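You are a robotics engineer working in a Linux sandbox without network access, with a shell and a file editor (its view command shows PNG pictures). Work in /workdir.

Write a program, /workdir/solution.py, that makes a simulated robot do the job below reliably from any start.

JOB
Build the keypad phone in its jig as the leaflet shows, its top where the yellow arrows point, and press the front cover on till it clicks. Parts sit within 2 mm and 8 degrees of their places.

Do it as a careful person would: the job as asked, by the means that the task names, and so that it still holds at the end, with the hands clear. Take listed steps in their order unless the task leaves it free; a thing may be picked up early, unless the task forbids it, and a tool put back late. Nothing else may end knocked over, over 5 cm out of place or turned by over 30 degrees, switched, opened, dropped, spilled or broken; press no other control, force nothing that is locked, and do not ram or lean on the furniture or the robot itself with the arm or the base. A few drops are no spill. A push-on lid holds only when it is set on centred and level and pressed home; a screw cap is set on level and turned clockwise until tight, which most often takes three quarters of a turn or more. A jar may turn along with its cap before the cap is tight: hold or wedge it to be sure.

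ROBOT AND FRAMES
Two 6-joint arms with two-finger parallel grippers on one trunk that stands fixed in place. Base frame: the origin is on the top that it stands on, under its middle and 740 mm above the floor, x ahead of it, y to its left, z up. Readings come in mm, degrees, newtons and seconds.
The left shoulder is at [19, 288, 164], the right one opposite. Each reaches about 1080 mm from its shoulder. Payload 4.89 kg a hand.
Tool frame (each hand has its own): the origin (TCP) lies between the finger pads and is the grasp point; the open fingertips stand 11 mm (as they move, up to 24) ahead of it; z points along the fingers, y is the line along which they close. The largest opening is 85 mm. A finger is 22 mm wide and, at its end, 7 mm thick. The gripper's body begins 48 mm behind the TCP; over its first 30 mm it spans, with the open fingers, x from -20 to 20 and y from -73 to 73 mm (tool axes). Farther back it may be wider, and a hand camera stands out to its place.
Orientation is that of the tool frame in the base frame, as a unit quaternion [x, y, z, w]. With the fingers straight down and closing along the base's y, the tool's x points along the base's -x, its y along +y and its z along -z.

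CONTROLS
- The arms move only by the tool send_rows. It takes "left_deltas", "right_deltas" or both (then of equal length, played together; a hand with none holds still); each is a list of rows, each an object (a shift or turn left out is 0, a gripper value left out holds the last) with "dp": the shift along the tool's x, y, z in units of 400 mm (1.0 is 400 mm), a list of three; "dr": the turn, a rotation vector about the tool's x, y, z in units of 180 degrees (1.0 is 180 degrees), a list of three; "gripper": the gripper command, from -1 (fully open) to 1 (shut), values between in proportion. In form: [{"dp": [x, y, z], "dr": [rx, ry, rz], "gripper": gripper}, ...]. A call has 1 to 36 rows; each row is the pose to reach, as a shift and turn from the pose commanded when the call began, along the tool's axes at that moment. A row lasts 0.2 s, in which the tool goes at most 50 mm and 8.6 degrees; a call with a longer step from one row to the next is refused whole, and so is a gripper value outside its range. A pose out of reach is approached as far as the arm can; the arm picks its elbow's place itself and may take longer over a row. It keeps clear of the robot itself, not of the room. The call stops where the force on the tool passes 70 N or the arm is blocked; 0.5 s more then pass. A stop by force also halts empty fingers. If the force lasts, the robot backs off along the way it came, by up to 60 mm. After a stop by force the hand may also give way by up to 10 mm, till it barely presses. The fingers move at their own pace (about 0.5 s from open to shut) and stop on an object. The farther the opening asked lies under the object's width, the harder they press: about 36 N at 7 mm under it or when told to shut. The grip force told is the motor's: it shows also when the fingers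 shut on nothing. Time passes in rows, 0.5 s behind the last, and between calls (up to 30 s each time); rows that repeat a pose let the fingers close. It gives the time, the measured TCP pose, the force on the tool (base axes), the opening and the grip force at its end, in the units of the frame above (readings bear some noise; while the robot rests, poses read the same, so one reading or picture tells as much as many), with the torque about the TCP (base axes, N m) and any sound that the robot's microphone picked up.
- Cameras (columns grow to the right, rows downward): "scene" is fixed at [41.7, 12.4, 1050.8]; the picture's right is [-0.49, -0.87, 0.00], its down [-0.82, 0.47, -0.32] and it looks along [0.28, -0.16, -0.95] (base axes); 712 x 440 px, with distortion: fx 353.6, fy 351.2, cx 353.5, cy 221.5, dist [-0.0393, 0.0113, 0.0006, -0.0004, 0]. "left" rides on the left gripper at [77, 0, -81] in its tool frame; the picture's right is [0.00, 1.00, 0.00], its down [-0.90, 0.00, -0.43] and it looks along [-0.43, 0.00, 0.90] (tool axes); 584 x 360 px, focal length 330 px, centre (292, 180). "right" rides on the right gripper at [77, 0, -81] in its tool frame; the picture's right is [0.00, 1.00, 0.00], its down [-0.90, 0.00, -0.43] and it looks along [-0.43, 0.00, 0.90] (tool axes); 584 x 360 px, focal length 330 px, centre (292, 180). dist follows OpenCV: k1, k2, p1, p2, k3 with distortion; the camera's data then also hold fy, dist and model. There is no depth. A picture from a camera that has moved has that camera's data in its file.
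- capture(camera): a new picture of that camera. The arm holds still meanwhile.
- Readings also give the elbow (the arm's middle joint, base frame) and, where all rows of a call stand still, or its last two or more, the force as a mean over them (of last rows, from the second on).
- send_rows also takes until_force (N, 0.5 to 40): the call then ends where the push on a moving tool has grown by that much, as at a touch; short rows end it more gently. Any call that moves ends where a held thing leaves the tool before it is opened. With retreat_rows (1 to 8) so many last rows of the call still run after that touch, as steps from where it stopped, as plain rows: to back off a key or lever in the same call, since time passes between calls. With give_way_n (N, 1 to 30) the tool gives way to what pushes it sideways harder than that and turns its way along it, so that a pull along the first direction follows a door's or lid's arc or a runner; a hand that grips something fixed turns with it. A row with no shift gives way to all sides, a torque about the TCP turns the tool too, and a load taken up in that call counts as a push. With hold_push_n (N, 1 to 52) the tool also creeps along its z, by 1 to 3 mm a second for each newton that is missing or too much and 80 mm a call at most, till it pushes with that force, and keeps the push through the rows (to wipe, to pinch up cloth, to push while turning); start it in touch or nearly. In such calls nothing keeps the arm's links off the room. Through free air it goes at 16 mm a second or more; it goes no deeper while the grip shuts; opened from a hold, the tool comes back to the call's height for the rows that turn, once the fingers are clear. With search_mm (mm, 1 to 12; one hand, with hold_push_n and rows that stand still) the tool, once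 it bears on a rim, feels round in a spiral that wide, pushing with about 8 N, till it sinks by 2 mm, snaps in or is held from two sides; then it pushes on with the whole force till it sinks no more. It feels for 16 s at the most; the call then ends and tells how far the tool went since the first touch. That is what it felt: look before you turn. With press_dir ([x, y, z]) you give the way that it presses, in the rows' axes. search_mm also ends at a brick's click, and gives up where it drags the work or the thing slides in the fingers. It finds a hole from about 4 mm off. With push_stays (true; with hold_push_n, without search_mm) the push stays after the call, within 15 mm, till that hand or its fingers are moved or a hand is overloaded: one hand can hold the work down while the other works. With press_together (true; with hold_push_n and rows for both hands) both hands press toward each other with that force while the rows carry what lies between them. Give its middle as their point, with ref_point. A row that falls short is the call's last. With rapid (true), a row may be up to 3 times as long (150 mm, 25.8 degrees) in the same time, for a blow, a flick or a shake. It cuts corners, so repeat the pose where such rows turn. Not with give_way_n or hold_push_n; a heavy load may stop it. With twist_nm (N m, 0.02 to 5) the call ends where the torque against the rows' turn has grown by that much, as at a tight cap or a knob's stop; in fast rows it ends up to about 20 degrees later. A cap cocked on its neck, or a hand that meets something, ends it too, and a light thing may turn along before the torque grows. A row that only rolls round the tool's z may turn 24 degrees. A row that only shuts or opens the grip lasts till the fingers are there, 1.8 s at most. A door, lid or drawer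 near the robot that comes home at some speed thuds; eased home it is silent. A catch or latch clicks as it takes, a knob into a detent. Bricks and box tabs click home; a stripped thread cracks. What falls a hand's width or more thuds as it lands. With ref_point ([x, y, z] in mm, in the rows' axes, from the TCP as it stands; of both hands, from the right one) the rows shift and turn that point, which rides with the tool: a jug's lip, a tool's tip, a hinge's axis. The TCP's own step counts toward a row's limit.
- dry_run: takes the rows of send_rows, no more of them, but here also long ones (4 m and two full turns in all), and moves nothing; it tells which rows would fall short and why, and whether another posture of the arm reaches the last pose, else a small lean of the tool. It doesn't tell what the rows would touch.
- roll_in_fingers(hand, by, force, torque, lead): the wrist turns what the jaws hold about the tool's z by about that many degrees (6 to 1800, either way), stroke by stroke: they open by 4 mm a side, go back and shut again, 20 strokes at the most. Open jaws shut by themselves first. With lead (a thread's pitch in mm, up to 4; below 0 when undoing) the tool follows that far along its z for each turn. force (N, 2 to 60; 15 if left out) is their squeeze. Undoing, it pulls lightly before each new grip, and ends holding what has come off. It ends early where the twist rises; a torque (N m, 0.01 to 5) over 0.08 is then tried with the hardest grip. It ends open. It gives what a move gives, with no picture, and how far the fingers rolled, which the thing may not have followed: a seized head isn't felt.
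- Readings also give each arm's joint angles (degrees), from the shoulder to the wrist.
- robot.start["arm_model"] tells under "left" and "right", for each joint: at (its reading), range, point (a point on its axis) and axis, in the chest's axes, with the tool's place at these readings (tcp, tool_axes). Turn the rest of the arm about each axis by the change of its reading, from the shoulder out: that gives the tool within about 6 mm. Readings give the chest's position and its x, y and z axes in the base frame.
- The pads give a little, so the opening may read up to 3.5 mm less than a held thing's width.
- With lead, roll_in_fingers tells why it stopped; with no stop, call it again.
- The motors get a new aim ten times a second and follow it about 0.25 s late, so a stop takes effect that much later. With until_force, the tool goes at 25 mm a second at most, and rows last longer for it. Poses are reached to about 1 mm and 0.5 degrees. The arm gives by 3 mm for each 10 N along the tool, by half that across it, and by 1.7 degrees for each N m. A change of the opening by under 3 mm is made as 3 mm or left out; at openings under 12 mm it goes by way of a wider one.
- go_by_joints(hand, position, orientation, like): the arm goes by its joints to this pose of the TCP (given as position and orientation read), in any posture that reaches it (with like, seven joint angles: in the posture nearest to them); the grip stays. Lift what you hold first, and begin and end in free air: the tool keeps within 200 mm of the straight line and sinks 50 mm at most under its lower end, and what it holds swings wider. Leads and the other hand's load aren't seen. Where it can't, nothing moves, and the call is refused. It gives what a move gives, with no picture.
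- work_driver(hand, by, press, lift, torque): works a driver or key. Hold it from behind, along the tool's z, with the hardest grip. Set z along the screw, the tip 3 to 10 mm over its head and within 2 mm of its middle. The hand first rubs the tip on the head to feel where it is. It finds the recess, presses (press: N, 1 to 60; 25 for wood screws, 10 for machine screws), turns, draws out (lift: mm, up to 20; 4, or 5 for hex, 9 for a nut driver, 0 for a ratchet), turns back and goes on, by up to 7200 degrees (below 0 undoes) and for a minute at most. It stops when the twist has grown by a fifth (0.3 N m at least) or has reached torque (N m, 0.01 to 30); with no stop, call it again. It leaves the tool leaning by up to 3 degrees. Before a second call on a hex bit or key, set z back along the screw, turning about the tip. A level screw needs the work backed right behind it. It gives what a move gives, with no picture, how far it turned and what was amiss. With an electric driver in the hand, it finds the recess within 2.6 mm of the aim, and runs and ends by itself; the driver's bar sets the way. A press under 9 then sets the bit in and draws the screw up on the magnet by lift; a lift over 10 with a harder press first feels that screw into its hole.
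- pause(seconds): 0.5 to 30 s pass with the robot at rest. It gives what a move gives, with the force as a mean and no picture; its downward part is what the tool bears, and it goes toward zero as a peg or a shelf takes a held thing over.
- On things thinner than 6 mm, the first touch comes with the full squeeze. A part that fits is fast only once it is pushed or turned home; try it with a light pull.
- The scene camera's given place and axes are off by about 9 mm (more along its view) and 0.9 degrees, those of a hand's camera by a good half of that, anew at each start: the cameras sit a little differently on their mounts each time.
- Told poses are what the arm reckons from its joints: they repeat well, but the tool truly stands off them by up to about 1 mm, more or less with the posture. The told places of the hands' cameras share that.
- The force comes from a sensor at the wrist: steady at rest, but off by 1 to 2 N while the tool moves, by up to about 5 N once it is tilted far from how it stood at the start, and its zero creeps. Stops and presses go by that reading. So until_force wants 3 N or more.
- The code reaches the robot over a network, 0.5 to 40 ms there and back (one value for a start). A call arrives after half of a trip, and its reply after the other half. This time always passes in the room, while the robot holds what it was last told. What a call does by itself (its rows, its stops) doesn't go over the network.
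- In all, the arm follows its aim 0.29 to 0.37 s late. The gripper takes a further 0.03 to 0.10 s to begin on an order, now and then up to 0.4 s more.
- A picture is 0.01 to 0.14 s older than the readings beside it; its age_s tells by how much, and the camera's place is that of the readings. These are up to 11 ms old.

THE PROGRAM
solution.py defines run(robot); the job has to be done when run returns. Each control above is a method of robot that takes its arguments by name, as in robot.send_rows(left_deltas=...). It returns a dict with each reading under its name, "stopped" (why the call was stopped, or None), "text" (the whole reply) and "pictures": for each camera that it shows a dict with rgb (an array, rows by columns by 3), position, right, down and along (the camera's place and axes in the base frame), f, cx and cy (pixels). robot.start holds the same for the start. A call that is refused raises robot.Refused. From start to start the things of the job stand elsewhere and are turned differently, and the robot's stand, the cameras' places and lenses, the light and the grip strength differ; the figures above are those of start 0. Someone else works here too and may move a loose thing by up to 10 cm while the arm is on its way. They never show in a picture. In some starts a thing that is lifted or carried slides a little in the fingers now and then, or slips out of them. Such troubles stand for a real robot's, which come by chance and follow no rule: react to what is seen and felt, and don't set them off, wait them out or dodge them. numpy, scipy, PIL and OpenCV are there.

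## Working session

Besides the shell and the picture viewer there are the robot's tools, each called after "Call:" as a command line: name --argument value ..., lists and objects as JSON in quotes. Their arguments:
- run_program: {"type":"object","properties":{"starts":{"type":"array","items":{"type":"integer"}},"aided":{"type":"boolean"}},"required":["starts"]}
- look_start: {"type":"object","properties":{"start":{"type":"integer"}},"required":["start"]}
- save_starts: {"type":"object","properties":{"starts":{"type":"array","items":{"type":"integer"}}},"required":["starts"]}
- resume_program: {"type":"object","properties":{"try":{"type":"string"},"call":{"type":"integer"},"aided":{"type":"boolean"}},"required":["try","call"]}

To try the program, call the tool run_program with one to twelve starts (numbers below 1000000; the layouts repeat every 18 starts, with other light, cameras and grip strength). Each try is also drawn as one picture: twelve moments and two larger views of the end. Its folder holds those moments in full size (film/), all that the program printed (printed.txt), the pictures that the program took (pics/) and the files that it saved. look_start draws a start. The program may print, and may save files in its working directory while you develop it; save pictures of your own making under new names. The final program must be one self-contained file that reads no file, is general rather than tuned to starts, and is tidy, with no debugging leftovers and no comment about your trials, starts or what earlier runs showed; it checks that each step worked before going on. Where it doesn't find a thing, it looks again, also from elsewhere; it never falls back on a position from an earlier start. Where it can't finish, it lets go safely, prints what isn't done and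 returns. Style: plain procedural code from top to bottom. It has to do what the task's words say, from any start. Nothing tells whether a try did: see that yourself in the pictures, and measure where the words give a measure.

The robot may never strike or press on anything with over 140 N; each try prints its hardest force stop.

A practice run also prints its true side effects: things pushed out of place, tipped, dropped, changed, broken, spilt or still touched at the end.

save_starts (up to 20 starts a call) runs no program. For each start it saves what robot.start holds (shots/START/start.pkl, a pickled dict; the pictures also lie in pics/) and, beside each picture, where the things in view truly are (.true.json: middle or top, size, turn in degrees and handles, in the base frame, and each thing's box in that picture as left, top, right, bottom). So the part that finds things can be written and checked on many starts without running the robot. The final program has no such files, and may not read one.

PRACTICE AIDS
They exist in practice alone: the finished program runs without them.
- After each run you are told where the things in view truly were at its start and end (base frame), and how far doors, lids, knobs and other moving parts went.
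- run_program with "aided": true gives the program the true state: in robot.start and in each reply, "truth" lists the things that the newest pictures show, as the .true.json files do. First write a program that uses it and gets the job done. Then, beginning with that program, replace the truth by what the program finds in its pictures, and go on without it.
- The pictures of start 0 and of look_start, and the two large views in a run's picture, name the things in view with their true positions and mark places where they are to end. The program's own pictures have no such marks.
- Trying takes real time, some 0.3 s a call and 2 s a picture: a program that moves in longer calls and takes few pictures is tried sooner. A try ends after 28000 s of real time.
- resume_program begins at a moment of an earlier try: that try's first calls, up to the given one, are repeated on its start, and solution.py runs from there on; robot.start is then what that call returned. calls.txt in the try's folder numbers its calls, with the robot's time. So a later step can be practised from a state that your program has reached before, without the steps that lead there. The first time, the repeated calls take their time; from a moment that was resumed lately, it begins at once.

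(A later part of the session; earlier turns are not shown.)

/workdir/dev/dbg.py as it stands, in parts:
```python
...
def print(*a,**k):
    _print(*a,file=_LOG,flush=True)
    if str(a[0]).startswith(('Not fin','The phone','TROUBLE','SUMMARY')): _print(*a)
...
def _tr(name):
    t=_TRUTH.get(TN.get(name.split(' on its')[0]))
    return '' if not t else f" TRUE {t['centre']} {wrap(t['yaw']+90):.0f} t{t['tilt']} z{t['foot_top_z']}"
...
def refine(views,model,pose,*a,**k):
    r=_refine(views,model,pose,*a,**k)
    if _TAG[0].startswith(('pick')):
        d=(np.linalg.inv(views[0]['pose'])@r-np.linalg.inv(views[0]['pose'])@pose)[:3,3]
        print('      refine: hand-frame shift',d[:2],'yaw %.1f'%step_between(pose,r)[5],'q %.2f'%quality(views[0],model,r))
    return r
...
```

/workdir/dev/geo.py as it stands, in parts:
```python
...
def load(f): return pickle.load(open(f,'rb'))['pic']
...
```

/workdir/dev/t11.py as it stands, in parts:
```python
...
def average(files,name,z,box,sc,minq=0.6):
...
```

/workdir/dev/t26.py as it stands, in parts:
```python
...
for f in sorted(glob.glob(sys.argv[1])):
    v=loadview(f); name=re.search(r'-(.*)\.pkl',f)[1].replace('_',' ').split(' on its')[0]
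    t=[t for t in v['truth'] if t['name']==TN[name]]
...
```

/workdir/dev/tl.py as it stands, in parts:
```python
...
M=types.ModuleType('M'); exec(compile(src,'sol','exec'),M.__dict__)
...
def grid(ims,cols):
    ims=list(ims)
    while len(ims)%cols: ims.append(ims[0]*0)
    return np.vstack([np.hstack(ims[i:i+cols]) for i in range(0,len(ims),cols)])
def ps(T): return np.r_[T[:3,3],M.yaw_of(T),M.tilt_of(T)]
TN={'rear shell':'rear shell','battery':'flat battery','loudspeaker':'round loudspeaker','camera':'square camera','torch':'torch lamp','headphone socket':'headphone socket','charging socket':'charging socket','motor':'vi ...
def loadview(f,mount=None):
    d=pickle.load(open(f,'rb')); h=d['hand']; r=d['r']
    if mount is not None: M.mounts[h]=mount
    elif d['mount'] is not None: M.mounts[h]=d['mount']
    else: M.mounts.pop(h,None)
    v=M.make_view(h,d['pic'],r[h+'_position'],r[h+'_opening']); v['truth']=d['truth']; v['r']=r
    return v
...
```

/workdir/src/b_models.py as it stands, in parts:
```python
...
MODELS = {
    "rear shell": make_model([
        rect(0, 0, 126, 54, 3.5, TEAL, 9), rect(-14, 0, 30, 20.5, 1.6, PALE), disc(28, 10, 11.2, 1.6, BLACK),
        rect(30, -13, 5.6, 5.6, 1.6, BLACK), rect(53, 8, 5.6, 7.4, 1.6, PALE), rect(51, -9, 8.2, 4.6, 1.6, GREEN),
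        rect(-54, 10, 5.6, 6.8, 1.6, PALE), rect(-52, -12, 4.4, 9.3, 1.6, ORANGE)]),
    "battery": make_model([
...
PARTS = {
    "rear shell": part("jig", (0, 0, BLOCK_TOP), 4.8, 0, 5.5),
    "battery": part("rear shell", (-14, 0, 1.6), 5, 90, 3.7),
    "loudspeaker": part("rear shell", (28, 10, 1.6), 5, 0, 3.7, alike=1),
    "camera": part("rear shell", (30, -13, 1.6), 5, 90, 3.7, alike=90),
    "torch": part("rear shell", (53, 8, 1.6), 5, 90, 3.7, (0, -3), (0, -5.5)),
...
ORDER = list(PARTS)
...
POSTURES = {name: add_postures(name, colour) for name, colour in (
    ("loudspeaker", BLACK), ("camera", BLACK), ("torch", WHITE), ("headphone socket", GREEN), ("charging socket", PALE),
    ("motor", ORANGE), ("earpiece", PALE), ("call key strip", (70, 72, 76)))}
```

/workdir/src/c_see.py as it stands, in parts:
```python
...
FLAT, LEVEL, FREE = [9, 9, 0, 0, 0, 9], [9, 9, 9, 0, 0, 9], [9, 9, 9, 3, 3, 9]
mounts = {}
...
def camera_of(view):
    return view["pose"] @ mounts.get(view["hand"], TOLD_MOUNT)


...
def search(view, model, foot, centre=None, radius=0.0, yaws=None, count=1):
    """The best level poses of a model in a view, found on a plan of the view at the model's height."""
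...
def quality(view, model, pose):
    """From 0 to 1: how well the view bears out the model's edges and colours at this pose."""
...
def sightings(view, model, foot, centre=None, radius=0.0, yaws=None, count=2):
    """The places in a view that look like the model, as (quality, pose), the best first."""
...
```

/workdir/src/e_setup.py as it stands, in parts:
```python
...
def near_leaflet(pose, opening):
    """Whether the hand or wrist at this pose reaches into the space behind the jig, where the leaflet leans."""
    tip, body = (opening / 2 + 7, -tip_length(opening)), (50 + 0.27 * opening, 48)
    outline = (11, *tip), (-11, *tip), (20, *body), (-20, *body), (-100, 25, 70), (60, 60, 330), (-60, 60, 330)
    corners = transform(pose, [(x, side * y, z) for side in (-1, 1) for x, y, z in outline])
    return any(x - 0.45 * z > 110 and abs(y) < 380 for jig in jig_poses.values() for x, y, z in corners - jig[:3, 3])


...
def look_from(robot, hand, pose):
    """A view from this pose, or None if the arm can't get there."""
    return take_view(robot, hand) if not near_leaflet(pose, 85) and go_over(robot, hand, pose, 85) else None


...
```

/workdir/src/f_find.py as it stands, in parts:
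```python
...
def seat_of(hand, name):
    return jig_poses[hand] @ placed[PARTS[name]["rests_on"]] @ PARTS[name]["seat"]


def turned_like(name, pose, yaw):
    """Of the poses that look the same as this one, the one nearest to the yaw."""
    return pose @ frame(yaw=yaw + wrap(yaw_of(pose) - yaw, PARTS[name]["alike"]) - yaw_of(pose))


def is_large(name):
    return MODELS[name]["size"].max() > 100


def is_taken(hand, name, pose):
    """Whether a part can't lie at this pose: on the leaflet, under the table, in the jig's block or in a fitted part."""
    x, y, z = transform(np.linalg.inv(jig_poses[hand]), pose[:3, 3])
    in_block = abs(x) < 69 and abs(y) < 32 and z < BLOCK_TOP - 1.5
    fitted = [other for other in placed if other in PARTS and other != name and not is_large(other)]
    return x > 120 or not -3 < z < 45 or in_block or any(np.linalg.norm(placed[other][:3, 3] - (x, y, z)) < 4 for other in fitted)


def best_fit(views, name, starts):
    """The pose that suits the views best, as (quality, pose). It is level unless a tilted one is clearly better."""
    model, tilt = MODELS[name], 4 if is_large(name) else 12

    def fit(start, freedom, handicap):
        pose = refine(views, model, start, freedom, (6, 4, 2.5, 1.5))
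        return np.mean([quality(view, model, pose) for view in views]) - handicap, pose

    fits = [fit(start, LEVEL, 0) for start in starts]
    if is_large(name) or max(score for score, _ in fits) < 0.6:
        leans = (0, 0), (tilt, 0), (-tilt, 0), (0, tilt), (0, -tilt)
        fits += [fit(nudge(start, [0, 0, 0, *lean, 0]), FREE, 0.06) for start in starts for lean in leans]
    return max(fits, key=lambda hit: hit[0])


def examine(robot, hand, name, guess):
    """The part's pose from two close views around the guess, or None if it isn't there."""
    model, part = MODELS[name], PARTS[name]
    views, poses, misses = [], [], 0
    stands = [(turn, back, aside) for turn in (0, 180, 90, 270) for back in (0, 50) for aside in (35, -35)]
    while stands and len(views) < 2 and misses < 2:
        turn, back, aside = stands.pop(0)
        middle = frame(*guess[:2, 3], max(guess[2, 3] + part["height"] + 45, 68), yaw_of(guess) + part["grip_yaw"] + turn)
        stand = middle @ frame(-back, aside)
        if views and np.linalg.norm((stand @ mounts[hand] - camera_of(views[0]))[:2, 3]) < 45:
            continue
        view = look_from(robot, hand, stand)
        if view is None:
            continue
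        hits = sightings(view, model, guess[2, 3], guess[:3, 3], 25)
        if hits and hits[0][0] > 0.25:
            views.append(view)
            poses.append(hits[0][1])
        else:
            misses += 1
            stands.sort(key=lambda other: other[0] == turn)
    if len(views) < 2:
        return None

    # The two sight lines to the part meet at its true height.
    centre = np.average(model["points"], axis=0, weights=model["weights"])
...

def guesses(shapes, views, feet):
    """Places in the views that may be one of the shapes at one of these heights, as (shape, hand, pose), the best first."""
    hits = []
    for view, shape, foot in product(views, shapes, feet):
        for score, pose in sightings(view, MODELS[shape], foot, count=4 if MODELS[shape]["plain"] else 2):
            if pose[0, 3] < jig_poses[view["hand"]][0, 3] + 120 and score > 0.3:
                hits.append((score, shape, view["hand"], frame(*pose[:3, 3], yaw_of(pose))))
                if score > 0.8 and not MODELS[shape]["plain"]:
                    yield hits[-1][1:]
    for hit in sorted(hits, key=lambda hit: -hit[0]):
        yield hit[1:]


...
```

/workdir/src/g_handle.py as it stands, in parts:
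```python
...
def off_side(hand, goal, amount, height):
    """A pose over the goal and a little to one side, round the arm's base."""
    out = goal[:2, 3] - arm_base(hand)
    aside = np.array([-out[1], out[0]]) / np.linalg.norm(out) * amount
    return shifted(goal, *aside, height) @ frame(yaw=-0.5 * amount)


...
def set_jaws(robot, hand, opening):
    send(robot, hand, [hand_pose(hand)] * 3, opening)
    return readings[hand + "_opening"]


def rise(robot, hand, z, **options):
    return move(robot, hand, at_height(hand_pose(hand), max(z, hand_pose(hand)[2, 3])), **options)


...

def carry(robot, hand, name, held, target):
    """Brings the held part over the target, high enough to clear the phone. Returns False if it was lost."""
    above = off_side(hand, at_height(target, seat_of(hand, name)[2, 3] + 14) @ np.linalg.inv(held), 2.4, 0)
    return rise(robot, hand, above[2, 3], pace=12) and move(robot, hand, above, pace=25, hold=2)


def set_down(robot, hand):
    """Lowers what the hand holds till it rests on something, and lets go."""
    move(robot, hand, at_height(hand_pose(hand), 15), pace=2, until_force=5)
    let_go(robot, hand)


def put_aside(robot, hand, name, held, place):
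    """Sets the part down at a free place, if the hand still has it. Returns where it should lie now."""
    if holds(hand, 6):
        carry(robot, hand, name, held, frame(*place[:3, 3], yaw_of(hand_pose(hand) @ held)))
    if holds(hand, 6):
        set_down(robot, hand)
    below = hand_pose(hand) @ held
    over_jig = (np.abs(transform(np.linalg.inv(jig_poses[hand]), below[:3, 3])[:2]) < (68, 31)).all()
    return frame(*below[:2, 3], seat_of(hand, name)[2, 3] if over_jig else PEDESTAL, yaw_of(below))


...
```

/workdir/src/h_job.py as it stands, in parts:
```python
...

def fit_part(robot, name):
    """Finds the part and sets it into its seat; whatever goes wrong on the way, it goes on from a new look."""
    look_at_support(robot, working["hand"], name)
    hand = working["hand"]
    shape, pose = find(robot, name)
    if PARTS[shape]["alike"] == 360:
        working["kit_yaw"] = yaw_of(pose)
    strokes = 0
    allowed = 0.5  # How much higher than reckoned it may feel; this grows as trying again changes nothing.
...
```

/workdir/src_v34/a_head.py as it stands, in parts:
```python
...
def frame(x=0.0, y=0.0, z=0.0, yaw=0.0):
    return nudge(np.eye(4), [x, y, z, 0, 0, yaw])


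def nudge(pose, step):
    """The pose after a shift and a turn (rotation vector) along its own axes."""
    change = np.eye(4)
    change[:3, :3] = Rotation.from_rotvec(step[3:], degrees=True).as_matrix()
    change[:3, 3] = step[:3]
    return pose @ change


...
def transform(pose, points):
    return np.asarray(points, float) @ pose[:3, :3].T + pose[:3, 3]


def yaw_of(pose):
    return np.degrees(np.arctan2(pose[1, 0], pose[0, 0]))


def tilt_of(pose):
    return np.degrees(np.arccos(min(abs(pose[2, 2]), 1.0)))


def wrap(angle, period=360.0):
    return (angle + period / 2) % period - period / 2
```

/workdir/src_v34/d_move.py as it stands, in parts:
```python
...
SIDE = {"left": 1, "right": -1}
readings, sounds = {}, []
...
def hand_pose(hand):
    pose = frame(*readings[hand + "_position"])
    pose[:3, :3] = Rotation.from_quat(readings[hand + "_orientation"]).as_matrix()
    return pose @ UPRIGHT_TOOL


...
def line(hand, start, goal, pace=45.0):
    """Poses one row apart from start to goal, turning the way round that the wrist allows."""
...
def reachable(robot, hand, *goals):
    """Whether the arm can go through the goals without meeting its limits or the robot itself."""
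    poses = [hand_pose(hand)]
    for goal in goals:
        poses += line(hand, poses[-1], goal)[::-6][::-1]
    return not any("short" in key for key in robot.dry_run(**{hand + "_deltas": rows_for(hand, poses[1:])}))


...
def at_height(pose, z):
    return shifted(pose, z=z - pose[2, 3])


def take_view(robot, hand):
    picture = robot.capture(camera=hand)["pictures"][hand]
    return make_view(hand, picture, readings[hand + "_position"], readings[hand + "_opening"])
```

```bash
cd /workdir; f() { sed -n "/- $2/,/=== $2/p" runs/036_start$1/log.txt | grep "drag\|DROPPED\|straddle\|grasp\|feel_top" | sed -n "$3" | sed 's/ v[0-9]*\]/]/' | cut -c1-150; }; f 38 "main board" 17,62p; echo; f 41 "main board" 4,32p
```

```text
[845] grasp True 48.8 
      DROPPED lean 5  TRUE [301.0, -33.0, 9.0] 1 t5 z[5.0, 12.0]
[863] feel_top main board -0.51 F [-0.3, 0.1, 0.7] TRUE [301.0, -33.0, 9.0] 1 t5 z[5.0, 12.0] 
[879] straddle None over 7.1 
[890] feel_top main board 0.37 F [0.0, -0.2, 0.3] TRUE [301.0, -33.0, 9.0] 1 t4 z[6.0, 12.0] 
[906] straddle None over 7.0 
[919] drag turn 0 F [-2.4, 9.5, 2.3] <326.60 -55.00 33.90 | 1.1 t0.3> TRUE [303.0, -43.0, 9.0] 0 t0 z[8.0, 11.0] 
[929] feel_top main board 5.68 F [-0.7, 1.7, 1.6] TRUE [303.0, -43.0, 9.0] 0 t0 z[8.0, 11.0] 
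[945] straddle None over 19.0 
[955] feel_top main board 5.41 F [0.8, 0.8, 1.5] TRUE [303.0, -43.0, 9.0] 0 t0 z[8.0, 11.0] 
[971] straddle None over 17.5 
[982] drag turn 136 F [-6.3, 9.3, 3.1] <340.50 -54.80 34.00 | -0.8 t0.4> TRUE [305.0, -43.0, 9.0] 0 t0 z[8.0, 11.0] 
[993] feel_top main board 5.39 F [-0.7, 1.2, 1.4] TRUE [305.0, -43.0, 9.0] 0 t0 z[8.0, 11.0] 
[1009] straddle None over 18.3 
[1019] feel_top main board 5.86 F [-0.3, 1.5, 1.2] TRUE [305.0, -43.0, 9.0] 0 t0 z[8.0, 11.0] 
[1035] straddle None over 17.9 
[1050] drag turn 272 F [0.0, -2.3, 1.0] <327.40 -9.80 27.80 | -0.6 t0.5> TRUE [305.0, -39.0, 8.0] 0 t16 z[0.0, 17.0] 
[1063] feel_top main board -0.71 F [0.4, 1.3, -0.5] TRUE [305.0, -41.0, 9.0] 0 t17 z[0.0, 18.0] 
[1079] straddle None over 9.6 
[1090] feel_top main board -0.61 F [-0.5, 1.2, -1.0] TRUE [305.0, -41.0, 9.0] 0 t18 z[0.0, 18.0] 
[1106] straddle None over 9.5 
[1119] drag turn 408 F [-7.7, 10.4, 2.5] <347.30 -54.90 33.80 | -1.0 t0.5> TRUE [311.0, -43.0, 9.0] 0 t0 z[8.0, 11.0] 
[1132] feel_top main board -0.64 F [-0.3, 1.0, -0.3] TRUE [312.0, -42.0, 9.0] 0 t18 z[0.0, 18.0] 
[1148] straddle None over 9.3 
[1159] feel_top main board -0.62 F [-0.2, 0.9, 0.0] TRUE [312.0, -42.0, 9.0] 0 t18 z[0.0, 18.0] 
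[1175] straddle None over 8.3 
[1190] drag turn 544 F [-0.2, -1.2, 1.5] <332.90 -7.60 24.80 | 0.1 t0.3> TRUE [312.0, -39.0, 8.0] 0 t16 z[0.0, 17.0] 
[1203] feel_top main board -0.63 F [-0.2, 1.1, -0.2] TRUE [312.0, -39.0, 8.0] 0 t15 z[0.0, 16.0] 
[1220] straddle None over 10.4 
[1231] feel_top main board -0.36 F [-0.6, 0.8, -0.3] TRUE [312.0, -39.0, 8.0] 0 t16 z[0.0, 16.0] 
[1247] straddle None over 10.4 
[1259] drag turn 680 F [4.7, 7.5, 0.8] <321.70 -54.90 34.00 | -0.8 t0.5> TRUE [308.0, -43.0, 9.0] 0 t0 z[8.0, 11.0] 
[1268] feel_top main board 10.70 F [0.2, 1.8, -0.8] TRUE [308.0, -43.0, 9.0] 0 t0 z[8.0, 11.0] 
[1284] straddle None over 17.7 
[1294] feel_top main board 5.45 F [0.3, 2.2, 0.9] TRUE [308.0, -43.0, 9.0] 0 t0 z[8.0, 11.0] 
[1310] straddle None over 18.5 
[1320] drag turn 816 F [-1.4, 17.3, 3.4] <333.10 -55.00 34.00 | -0.1 t0.8> TRUE [308.0, -43.0, 9.0] 0 t0 z[8.0, 11.0] 
[1331] feel_top main board 5.37 F [0.2, 1.7, 1.8] TRUE [308.0, -43.0, 9.0] 0 t0 z[8.0, 11.0] 
[1347] straddle None over 17.6 
[1357] feel_top main board 5.65 F [-0.4, 1.7, 1.2] TRUE [308.0, -43.0, 9.0] 0 t0 z[8.0, 11.0] 
[1373] straddle None over 19.0 
[1388] drag turn 952 F [-1.9, -0.6, 3.6] <352.20 -15.50 28.20 | -0.5 t0.5> TRUE [313.0, -37.0, 8.0] 0 t15 z[0.0, 15.0] 
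[1399] feel_top main board -0.38 F [-0.7, 0.8, 0.2] TRUE [313.0, -41.0, 9.0] -2 t16 z[0.0, 17.0] 
[1415] straddle None over 10.1 
[1426] feel_top main board -1.62 F [-0.4, 0.8, -0.3] TRUE [313.0, -41.0, 9.0] -2 t15 z[1.0, 17.0] 
[1442] straddle None over 10.9 

      DROPPED lean 4  TRUE [234.0, 114.0, 5.0] 2 t8 z[0.0, 10.0]
[1013] feel_top main board 0.41 F [1.8, 0.1, 0.7] TRUE [234.0, 114.0, 5.0] 2 t8 z[0.0, 10.0] 
[1030] straddle 45 over 1.7 
[1034] grasp False 44.8 
[1045] feel_top main board -0.28 F [1.4, 0.3, 0.9] TRUE [234.0, 114.0, 5.0] 2 t8 z[0.0, 10.0] 
[1062] straddle 20 over 2.2 
[1066] grasp False 47.7 
[1081] drag turn 0 F [1.5, -3.1, 1.8] <256.10 147.40 31.40 | 1.9 t0.5> TRUE [233.0, 121.0, 6.0] 3 t0 z[5.0, 8.0] 
[1092] feel_top main board 0.15 F [1.2, 0.5, 1.2] TRUE [234.0, 126.0, 5.0] 2 t8 z[0.0, 10.0] 
[1105] straddle 20 over 2.1 
[1109] grasp False 48.3 
[1120] feel_top main board 0.20 F [0.9, 0.3, 0.9] TRUE [234.0, 126.0, 5.0] 2 t8 z[0.0, 10.0] 
[1145] straddle 45 over 1.8 
[1149] grasp False 48.3 
[1164] drag turn 136 F [1.9, 1.1, 2.4] <235.20 102.00 26.90 | 1.1 t0.3> TRUE [227.0, 122.0, 5.0] 2 t8 z[0.0, 10.0] 
[1175] feel_top main board -0.37 F [1.7, 0.4, 1.4] TRUE [227.0, 122.0, 5.0] 2 t8 z[0.0, 9.0] 
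[1190] straddle 20 over 1.7 
[1194] grasp False 48.0 
[1205] feel_top main board -0.13 F [1.2, 0.4, 1.1] TRUE [227.0, 122.0, 5.0] 2 t8 z[0.0, 9.0] 
[1218] straddle 0 over 2.2 
[1222] grasp False 48.3 
[1237] drag turn 272 F [0.6, 0.2, 1.0] <283.20 124.80 28.80 | 1.8 t0.5> TRUE [248.0, 120.0, 4.0] 3 t7 z[0.0, 9.0] 
[1248] feel_top main board 0.60 F [1.4, -0.4, 0.8] TRUE [248.0, 120.0, 4.0] 3 t7 z[0.0, 9.0] 
[1257] straddle 0 over 1.6 
[1261] grasp False 48.8 
[1272] feel_top main board -0.09 F [1.8, -0.3, 1.1] TRUE [248.0, 120.0, 4.0] 3 t7 z[0.0, 9.0] 
[1285] straddle 0 over 1.8 
[1289] grasp False 48.8 
[1304] drag turn 408 F [3.3, -1.2, 3.3] <246.60 142.00 31.20 | 2.8 t0.5> TRUE [238.0, 124.0, 6.0] 3 t0 z[5.0, 8.0] 
```

```bash
cd /workdir/dev; python3 - <<'E'
from tl import *
ims=[]
for s,n,k in ((35,'front_cover',3),(36,'front_cover',3),(37,'rear_shell',3),(38,'main_board',-1),(41,'main_board',-1),(39,'main_board',4)):
    fs=sorted(glob.glob(f'../runs/036_start{s}/v*examine-{n}.pkl'))
    ims.append(pickle.load(open(fs[k],'rb'))['pic']['rgb'][::-1,::-1,::-1])
cv2.imwrite('/tmp/a.png',grid(ims,2))
E
```

```text
(no output)
```

View /tmp/a.png

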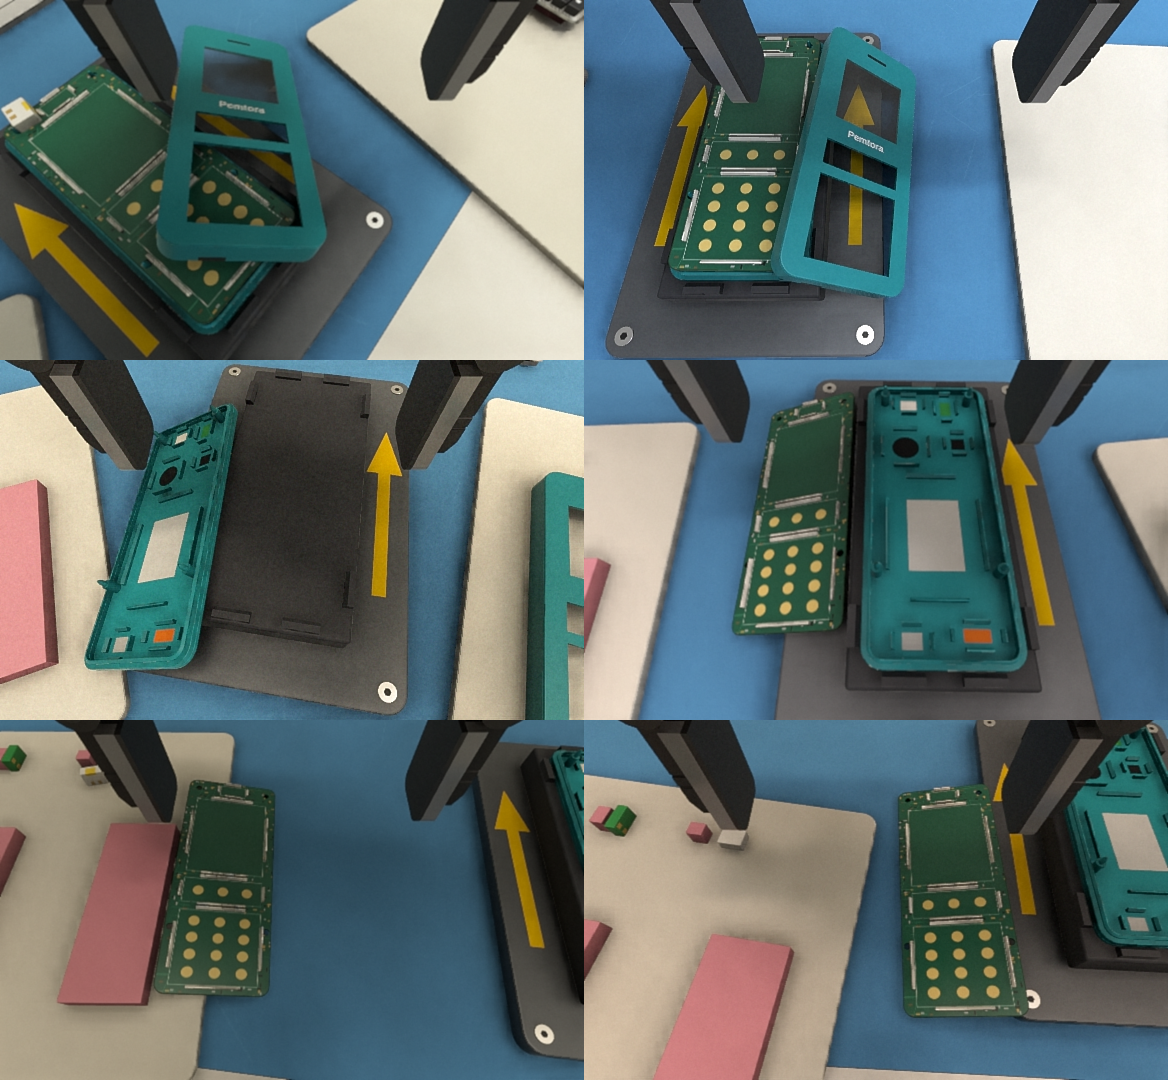

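```bash
cd /workdir/dev; cat > t31.py <<'E'
from tl import *
import re
# tilted large parts: does sightings find them?
for pat in sys.argv[1:]:
    for f in sorted(glob.glob(pat))[2:10]:
        v=loadview(f); name=re.search(r'-(.*)\.pkl',f)[1].replace('_',' ')
        t=[t for t in v['truth'] if t['name']==TN[name]]
        if not t or 'fit_part' in f: continue
        t=t[0]; c=np.array(t['centre']); out=[]
        for foot in (3,13,25):
            ps_=M.search(v,M.MODELS[name],foot,c,30,None,1)
            h=M.sightings(v,M.MODELS[name],foot,c,30,None,1)
            out.append('%s q%s'%(np.round(ps(ps_[0])[[0,1,3]]-[c[0],c[1],M.wrap(t['yaw']+90)]) if ps_ else None, '%.2f t%.0f'%(h[0][0],M.tilt_of(h[0][1])) if h else None))
        print(f.split('runs/')[1][4:24],t['tilt'],*out)
E
python3 t31.py '../runs/036_start35/v*[ed]-front_cover.pkl' '../runs/036_start36/v*[ed]-front_cover.pkl' '../runs/036_start37/v*[ed]-rear_shell.pkl'
```

```text
start35/v071_examine 23 [ -9.  -4. 176.] q0.31 t3 [ -8.   0. 176.] q0.20 t10 [ -8.   6. 187.] q0.28 t8
start35/v072_examine 23 [ -8.   2. 187.] q0.39 t5 [ -2.   4. 173.] q0.33 t3 [ -6.   6. 176.] q0.16 t4
start35/v073_look_ar 23 [  3.   9. 176.] q0.30 t15 [ -2.   8. 176.] q0.50 t18 [ -6.   6. 176.] q0.31 t18
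start35/v074_look_ar 23 [12.  6. -9.] q0.46 t10 [ 3.  6. -5.] q0.37 t15 [-6.  8. -5.] q0.62 t6
start35/v075_look_ar 23 [-2. -9.  9.] q0.30 t9 [-12.   2. 183.] q0.20 t7 [ -8.   6. 183.] q0.29 t5
start35/v076_examine 23 [ -8.  -3. 176.] q0.34 t6 [ -6.   2. 176.] q0.36 t4 [ -8.   6. 187.] q0.23 t5
start35/v077_examine 23 [  4.   8. 176.] q0.45 t13 [ -8.   4. 187.] q0.28 t5 [ -4.   6. 176.] q0.16 t8
start35/v078_examine 23 [-30.  14. 148.] q0.14 t2 [ 21.  15. 126.] q0.20 t1 [ 28.  20. 126.] q0.16 t6
start36/v152_examine 34 [ -9.  -6. 176.] q0.28 t6 [-10.  -4. 176.] q0.19 t6 [-10.   4. 176.] q0.30 t3
start36/v153_examine 34 [10.  3. -6.] q0.55 t29 [ 2.  4. -6.] q0.35 t4 [ -9.   8. -10.] q0.27 t4
start36/v154_look_ar 34 [10.  0. -6.] q0.48 t22 [ 15.  28. -35.] q0.44 t5 [ -3.  26. -24.] q0.35 t8
start36/v155_look_ar 34 [10.  3. -6.] q0.59 t28 [ 2.  4. -6.] q0.33 t8 [-9.  4. -6.] q0.28 t4
start36/v156_look_ar 34 [18. 27.  8.] q0.42 t2 [  8.  20. -24.] q0.35 t1 [-30.  21. 108.] q0.31 t11
start36/v157_examine 34 [ 26.  24. -38.] q0.46 t6 [ 14.  27. -35.] q0.31 t0 [-30.  18. 108.] q0.29 t3
start36/v158_examine 34 [12.  3. -6.] q0.48 t20 [ 2.  3. -6.] q0.36 t2 [  3.  28. -35.] q0.55 t1
start36/v159_examine 34 [ -9.   2. 179.] q0.34 t8 [-10.   9. 165.] q0.30 t4 [-12.  -3. 179.] q0.46 t9
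start37/v036_examine 27 [ 4. -4. -1.] q0.85 t27 [ 3. -2. -1.] q0.35 t19 [-12.  -3.  -1.] q0.11 t12
start37/v037_examine 27 [ 3.  3. -4.] q0.04 t11 [ 3.  0. -1.] q0.19 t7 [ 0. -4. -4.] q0.01 t10
start37/v038_examine 27 [-4.  2. -1.] q0.03 t20 [-2. -2. -1.] q0.17 t17 [ 3. -3. -1.] q0.17 t5
start37/v039_look_ar 27 [ 3. -4. -1.] q0.84 t27 [ 2. -2. -1.] q0.83 t26 [-2.  0. -1.] q0.28 t8
start37/v040_look_ar 27 [ 3.  0. -4.] q0.82 t27 [ 2.  0. -1.] q0.27 t9 [ 0. -4. -4.] q0.05 t3
start37/v041_look_ar 27 [ -4.   2. -12.] q0.06 t4 [-2.  2. -4.] q0.03 t3 [ 2. -3. -4.] q0.06 t8
start37/v042_examine 27 [ 4. -6. -1.] q0.30 t7 [ 3. -3. -1.] q0.41 t7 [-12.  -2.  -1.] q0.14 t2
start37/v043_examine 27 [ 4.  2. -4.] q0.40 t20 [ 3.  0. -1.] q0.21 t7 [ 0. -4. -4.] q0.01 t6
```

```bash
cd /workdir; python3 - <<'E'
p='src/f_find.py'; s=open(p).read()
old=s[s.index('def best_fit('):s.index('def guesses(')]
new='''def best_fit(views, name, starts):
    """The pose that suits the views best, as (quality, pose). It is level unless a tilted one is clearly better."""
    model = MODELS[name]

    def fit(start, freedom, handicap):
        pose = refine(views, model, start, freedom, (6, 4, 2.5, 1.5))
        return np.mean([quality(view, model, pose) for view in views]) - handicap, pose

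    levels = [frame(*start[:3, 3], yaw_of(start)) for start in starts]
    fits = [fit(start, LEVEL, 0) for start in levels]
    if is_large(name) or max(score for score, _ in fits) < 0.6:
        tilt = 4 if is_large(name) else 12
        leans = (0, 0), (tilt, 0), (-tilt, 0), (0, tilt), (0, -tilt)
        fits += [fit(nudge(start, [0, 0, 0, *lean, 0]), FREE, 0.06) for start in starts for lean in leans]
    return max(fits, key=lambda hit: hit[0])


def best_sighting(view, name, guess):
    """The part's likeliest (quality, pose) near the guess. A large part may lean on something, so it is also
    sought on slopes."""
    slopes = [(0, 0)] + [slope for slope in product((13, 27), (0, 90, 180, 270, 45, 135, 225, 315)) if is_large(name)]
    best = 0, guess
    for slope, heading in slopes:
        ground = nudge(frame(*guess[:3, 3], slope and yaw_of(guess) + heading), [0, 0, 0, slope, 0, 0])
        over_ground = {**view, "pose": np.linalg.inv(ground) @ view["pose"]}
        for score, pose in sightings(over_ground, MODELS[name], 0, np.zeros(3), 25):
            best = max(best, (score, ground @ pose), key=lambda hit: hit[0])
        if best[0] > 0.62:
            break
    return best


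def examine(robot, hand, name, guess):
    """The part's pose from two close views around the guess, or None if it isn't there."""
    model, part = MODELS[name], PARTS[name]
    views, poses, misses = [], [], 0
    stands = [(turn, back, aside) for turn in (0, 180, 90, 270) for back in (0, 50) for aside in (35, -35)]
    while stands and len(views) < 2 and misses < 2:
        turn, back, aside = stands.pop(0)
        middle = frame(*guess[:2, 3], max(guess[2, 3] + part["height"] + 45, 68), yaw_of(guess) + part["grip_yaw"] + turn)
        stand = middle @ frame(-back, aside)
        if views and np.linalg.norm((stand @ mounts[hand] - camera_of(views[0]))[:2, 3]) < 45:
            continue
        view = look_from(robot, hand, stand)
        if view is None:
            continue
        score, pose = best_sighting(view, name, guess)
        if score > 0.25:
            views.append(view)
            poses.append(pose)
        else:
            misses += 1
            stands.sort(key=lambda other: other[0] == turn)
    if len(views) < 2:
        return None

    # The two sight lines to the part meet at its true height.
    centre = np.average(model["points"], axis=0, weights=model["weights"])
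    eyes = [camera_of(view)[:3, 3] for view in views]
    rays = [transform(pose, centre) - eye for pose, eye in zip(poses, eyes)]
    depths = np.linalg.lstsq(np.c_[rays[0], -rays[1]], eyes[1] - eyes[0], rcond=None)[0]
    yaws = [yaw_of(turned_like(name, pose, yaw_of(guess))) for pose in poses]
    yaws = yaws[:1] if abs(wrap(yaws[1] - yaws[0])) < 5 else yaws
    starts = [frame(*eyes[0] + depths[0] * rays[0], yaw) @ frame(*-centre) for yaw in yaws]
    score, pose = best_fit(views, name, starts + [pose for pose in poses if tilt_of(pose) > 6])
    if score < model["sure"] or is_taken(hand, name, pose):
        return None
    return turned_like(name, pose, yaw_of(guess))


'''
s=s.replace(old,new); open(p,'w').write(s)
E
cd dev; cat > t32.py <<'E'
from tl import *
import re
M.is_taken=lambda *a:False
bf=M.best_fit; last=[0]
def best_fit(*a):
    r=bf(*a); last[0]=r; return r
M.best_fit=best_fit
for pat in sys.argv[1:]:
    fs=sorted(glob.glob(pat))[2:14]
    for a,b in zip(fs[::2],fs[1::2]):
        vs=[loadview(a),loadview(b)]; name=re.search(r'-(.*)\.pkl',a)[1].replace('_',' ')
        t=[t for t in vs[0]['truth'] if t['name']==TN[name]]
        if not t: continue
        t=t[0]; c=np.array(t['centre']); t0=time.time()
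        g=M.frame(c[0]+5,c[1]-5,13,t['yaw']+90)
        s=['%.2f t%.0f'%(x[0],M.tilt_of(x[1])) for x in (M.best_sighting(v,name,g) for v in vs)]; t1=time.time()
        it=iter(vs+[None]*20); M.look_from=lambda *a:next(it); last[0]=None; cam=M.camera_of
        M.mounts_=1
        r=M.examine(None,vs[0]['hand'],name,g)
        print(a.split('runs/')[1][4:24],c,t['tilt'],s,last[0] and '%.2f %s'%(last[0][0],ps(last[0][1])),'%.1fs'%(t1-t0),flush=True)
E
python3 t32.py '../runs/036_start35/v*e-front_cover.pkl' '../runs/036_start36/v*e-front_cover.pkl' '../runs/036_start37/v*e-rear_shell.pkl'
```

```text
start35/v071_examine [310. -44.  27.] 23 ['0.48 t25', '0.52 t20'] 0.31 [306.13 -40.13  12.3  -41.4   23.18] 2.7s
start35/v076_examine [310. -44.  27.] 23 ['0.44 t30', '0.58 t12'] 0.31 [312.24 -36.96  12.25 -49.8   14.65] 2.7s
start35/v078_examine [310. -44.  27.] 23 ['0.44 t40', '0.35 t16'] 0.28 [325.01 -35.16   7.59  97.66  46.39] 2.9s
start35/v080_examine [310. -44.  27.] 23 ['0.62 t25', '0.70 t23'] 0.70 [310.67 -41.92  22.13 -43.57  23.25] 0.7s
start35/v082_examine [310. -44.  27.] 23 ['0.76 t23', '0.72 t23'] 0.68 [310.84 -42.44  22.52 -43.86  23.12] 0.5s
start35/v084_examine [310. -44.  27.] 23 ['0.70 t20', '0.12 t27'] None 0.3s
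start36/v152_examine [ 319. -146.   22.] 34 ['0.45 t17', '0.79 t34'] 0.70 [ 318.66 -143.34   17.91   -5.95   34.02] 1.6s
start36/v157_examine [ 319. -146.   22.] 34 ['0.52 t30', '0.86 t33'] 0.77 [ 318.75 -143.54   17.97   -5.91   33.95] 1.6s
start36/v159_examine [ 319. -146.   22.] 34 ['0.52 t17', '0.76 t34'] 0.31 [ 319.11 -143.59   17.92   -5.98   33.32] 1.5s
start36/v161_examine [ 319. -146.   22.] 34 ['0.38 t3', '0.67 t34'] 0.28 [ 318.83 -143.15   17.54   -5.87   33.91] 2.4s
start36/v163_examine [ 319. -146.   22.] 34 ['0.74 t33', '0.42 t36'] 0.30 [ 319.2  -144.55   15.1    -4.52   33.31] 1.6s
start36/v165_examine [ 319. -146.   22.] 34 ['0.28 t5', '0.00 t0'] None 0.7s
start37/v036_examine [295.   3.  20.] 27 ['0.86 t27', '0.81 t27'] 0.77 [295.11   0.28  14.84   6.65  26.89] 0.7s
start37/v038_examine [295.   3.  20.] 27 ['0.35 t18', '0.85 t27'] 0.74 [295.05   0.41  15.17   6.66  26.95] 1.8s
start37/v043_examine [295.   3.  20.] 27 ['0.81 t27', '0.80 t27'] 0.72 [295.07   0.38  15.01   6.71  27.33] 1.2s
start37/v045_examine [295.   3.  20.] 27 ['0.87 t27', '0.68 t22'] 0.80 [295.02   0.27  15.18   6.55  27.15] 0.5s
start37/v047_examine [295.   3.  20.] 27 ['0.77 t27', '0.00 t0'] None 1.0s
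start37/v055_examine [295.   3.  20.] 27 ['0.85 t27', '0.80 t27'] 0.76 [295.14   0.17  14.94   6.63  26.94] 1.5s
```

```bash
cd /workdir; python3 - <<'E'
p='src/f_find.py'; s=open(p).read()
old=s[s.index('def best_sighting('):s.index('def examine(')]
new='''def best_sighting(view, name, guess):
    """The part's likeliest (quality, pose) near the guess. A large part may lean on something, so it is also
    sought on slopes."""
    grounds, best = [frame(*guess[:3, 3])], (0, guess)
    if is_large(name):
        grounds += [guess] + [nudge(frame(*guess[:3, 3], yaw_of(guess) + heading), [0, 0, 0, slope, 0, 0])
                              for slope in (13, 27) for heading in (90, 270, 0, 180, 45, 135, 225, 315)]
    for ground in grounds:
        over_ground = {**view, "pose": np.linalg.inv(ground) @ view["pose"]}
        for score, pose in sightings(over_ground, MODELS[name], 0, np.zeros(3), 25):
            best = max(best, (score, ground @ pose), key=lambda hit: hit[0])
        if best[0] > 0.62:
            break
    return best


'''
s=s.replace(old,new); open(p,'w').write(s)

p='src/g_handle.py'; s=open(p).read()
old=s[s.index('def carry('):s.index('def set_down(')]
new='''def carry(robot, hand, name, held, target):
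    """Brings the held part over the target, high enough to clear the phone. Returns False if it was lost.
    A large part travels end first, so that it can't fall into a gap where the fingers couldn't get at it."""
    z = seat_of(hand, name)[2, 3] + (17 if is_large(name) else 14)
    way = [off_side(hand, at_height(target, z) @ np.linalg.inv(held), 2.4, 0)]
    if not rise(robot, hand, way[0][2, 3], pace=12):
        return False
    ends = (hand_pose(hand) @ held)[:2, 3], target[:2, 3]
    if is_large(name) and np.linalg.norm(ends[1] - ends[0]) > 25:
        end_first = [frame(*end, z, yaw_of(held) - SIDE[hand] * 90) @ np.linalg.inv(held) for end in ends]
        if reachable(robot, hand, *end_first, *way):
            way = end_first + way
    return move(robot, hand, *way, pace=25, hold=2)


'''
s=s.replace(old,new)
s=s.replace('''        carry(robot, hand, name, held, frame(*place[:3, 3], yaw_of(hand_pose(hand) @ held)))''','''        yaw = yaw_of(place) + yaw_of(held) if is_large(name) else yaw_of(hand_pose(hand) @ held)
        carry(robot, hand, name, held, frame(*place[:3, 3], yaw))''')
open(p,'w').write(s)
E
cat > dev/drop2.py <<'E'

ORDER[:]=['rear shell','main board','front cover']
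NDROP=2
_carry=carry; _move=move; _DROPPED=[]; _ARM=[None]
def carry(robot,hand,name,held,target):
    if _DROPPED.count(name)<NDROP and name in ORDER and np.abs(target-seat_of(hand,name)).max()<1e-6: _ARM[0]=name
    r=_carry(robot,hand,name,held,target); _ARM[0]=None
    return r
def move(robot,hand,*goals,**k):
    name=_ARM[0]
    if not name or k.get('pace')!=25: return _move(robot,hand,*goals,**k)
    _ARM[0]=None; _DROPPED.append(name)
    rng=np.random.default_rng(int(abs(hand_pose(hand)[0,3])*1000)+len(_DROPPED))
    way=[hand_pose(hand)]
    for g in goals: way+=line(hand,way[-1],g,10)
    way=way[1:int(rng.uniform(0.2,0.85)*len(way))+2]
    _move(robot,hand,*way[::-3][::-1]); p=way[-1]
    lean=rng.uniform(0,55) if name in POSTURES else rng.uniform(-5,5)
    q=nudge(p,[0,0,0,0,lean,0])
    if tilt_of(p)>10 or near_leaflet(q,40) or not reachable(robot,hand,q): q=p; lean=0
    _move(robot,hand,q,hold=1); w=readings[hand+'_opening']; set_jaws(robot,hand,w+10); take_view(robot,hand)
    print('      DROPPED lean %.0f'%lean,_tr(name)); _move(robot,hand,p)
    return False
def press_cover(robot): pass
E
dev/mk.sh dev/dbg.py dev/drop2.py
```

```text
1370 solution.py
```

```bash
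cd /workdir; ls; ls runs | tail -5; wc -l src/*; cat dev/mk.sh; cat dev/drop2.py
```

```text
dev
pics
runs
shots
solution.py
src
src_v21
src_v23
src_v25
src_v34
start0
036_start37
036_start38
036_start39
036_start41
036_start45
   54 src/a_head.py
  172 src/b_models.py
  240 src/c_see.py
  104 src/d_move.py
  107 src/e_setup.py
  156 src/f_find.py
  288 src/g_handle.py
  144 src/h_job.py
 1265 total
#!/bin/bash
# mk.sh [footer.py]: build solution.py from src (+ practice footer)
cd /workdir; cat src/[a-y]_*.py $@ > solution.py; python3 -c "import ast;ast.parse(open('solution.py').read())" && wc -l solution.py

ORDER[:]=['rear shell','main board','front cover']
NDROP=2
_carry=carry; _move=move; _DROPPED=[]; _ARM=[None]
def carry(robot,hand,name,held,target):
    if _DROPPED.count(name)<NDROP and name in ORDER and np.abs(target-seat_of(hand,name)).max()<1e-6: _ARM[0]=name
    r=_carry(robot,hand,name,held,target); _ARM[0]=None
    return r
def move(robot,hand,*goals,**k):
    name=_ARM[0]
    if not name or k.get('pace')!=25: return _move(robot,hand,*goals,**k)
    _ARM[0]=None; _DROPPED.append(name)
    rng=np.random.default_rng(int(abs(hand_pose(hand)[0,3])*1000)+len(_DROPPED))
    way=[hand_pose(hand)]
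    for g in goals: way+=line(hand,way[-1],g,10)
    way=way[1:int(rng.uniform(0.2,0.85)*len(way))+2]
    _move(robot,hand,*way[::-3][::-1]); p=way[-1]
    lean=rng.uniform(0,55) if name in POSTURES else rng.uniform(-5,5)
    q=nudge(p,[0,0,0,0,lean,0])
    if tilt_of(p)>10 or near_leaflet(q,40) or not reachable(robot,hand,q): q=p; lean=0
    _move(robot,hand,q,hold=1); w=readings[hand+'_opening']; set_jaws(robot,hand,w+10); take_view(robot,hand)
    print('      DROPPED lean %.0f'%lean,_tr(name)); _move(robot,hand,p)
    return False
def press_cover(robot): pass
```

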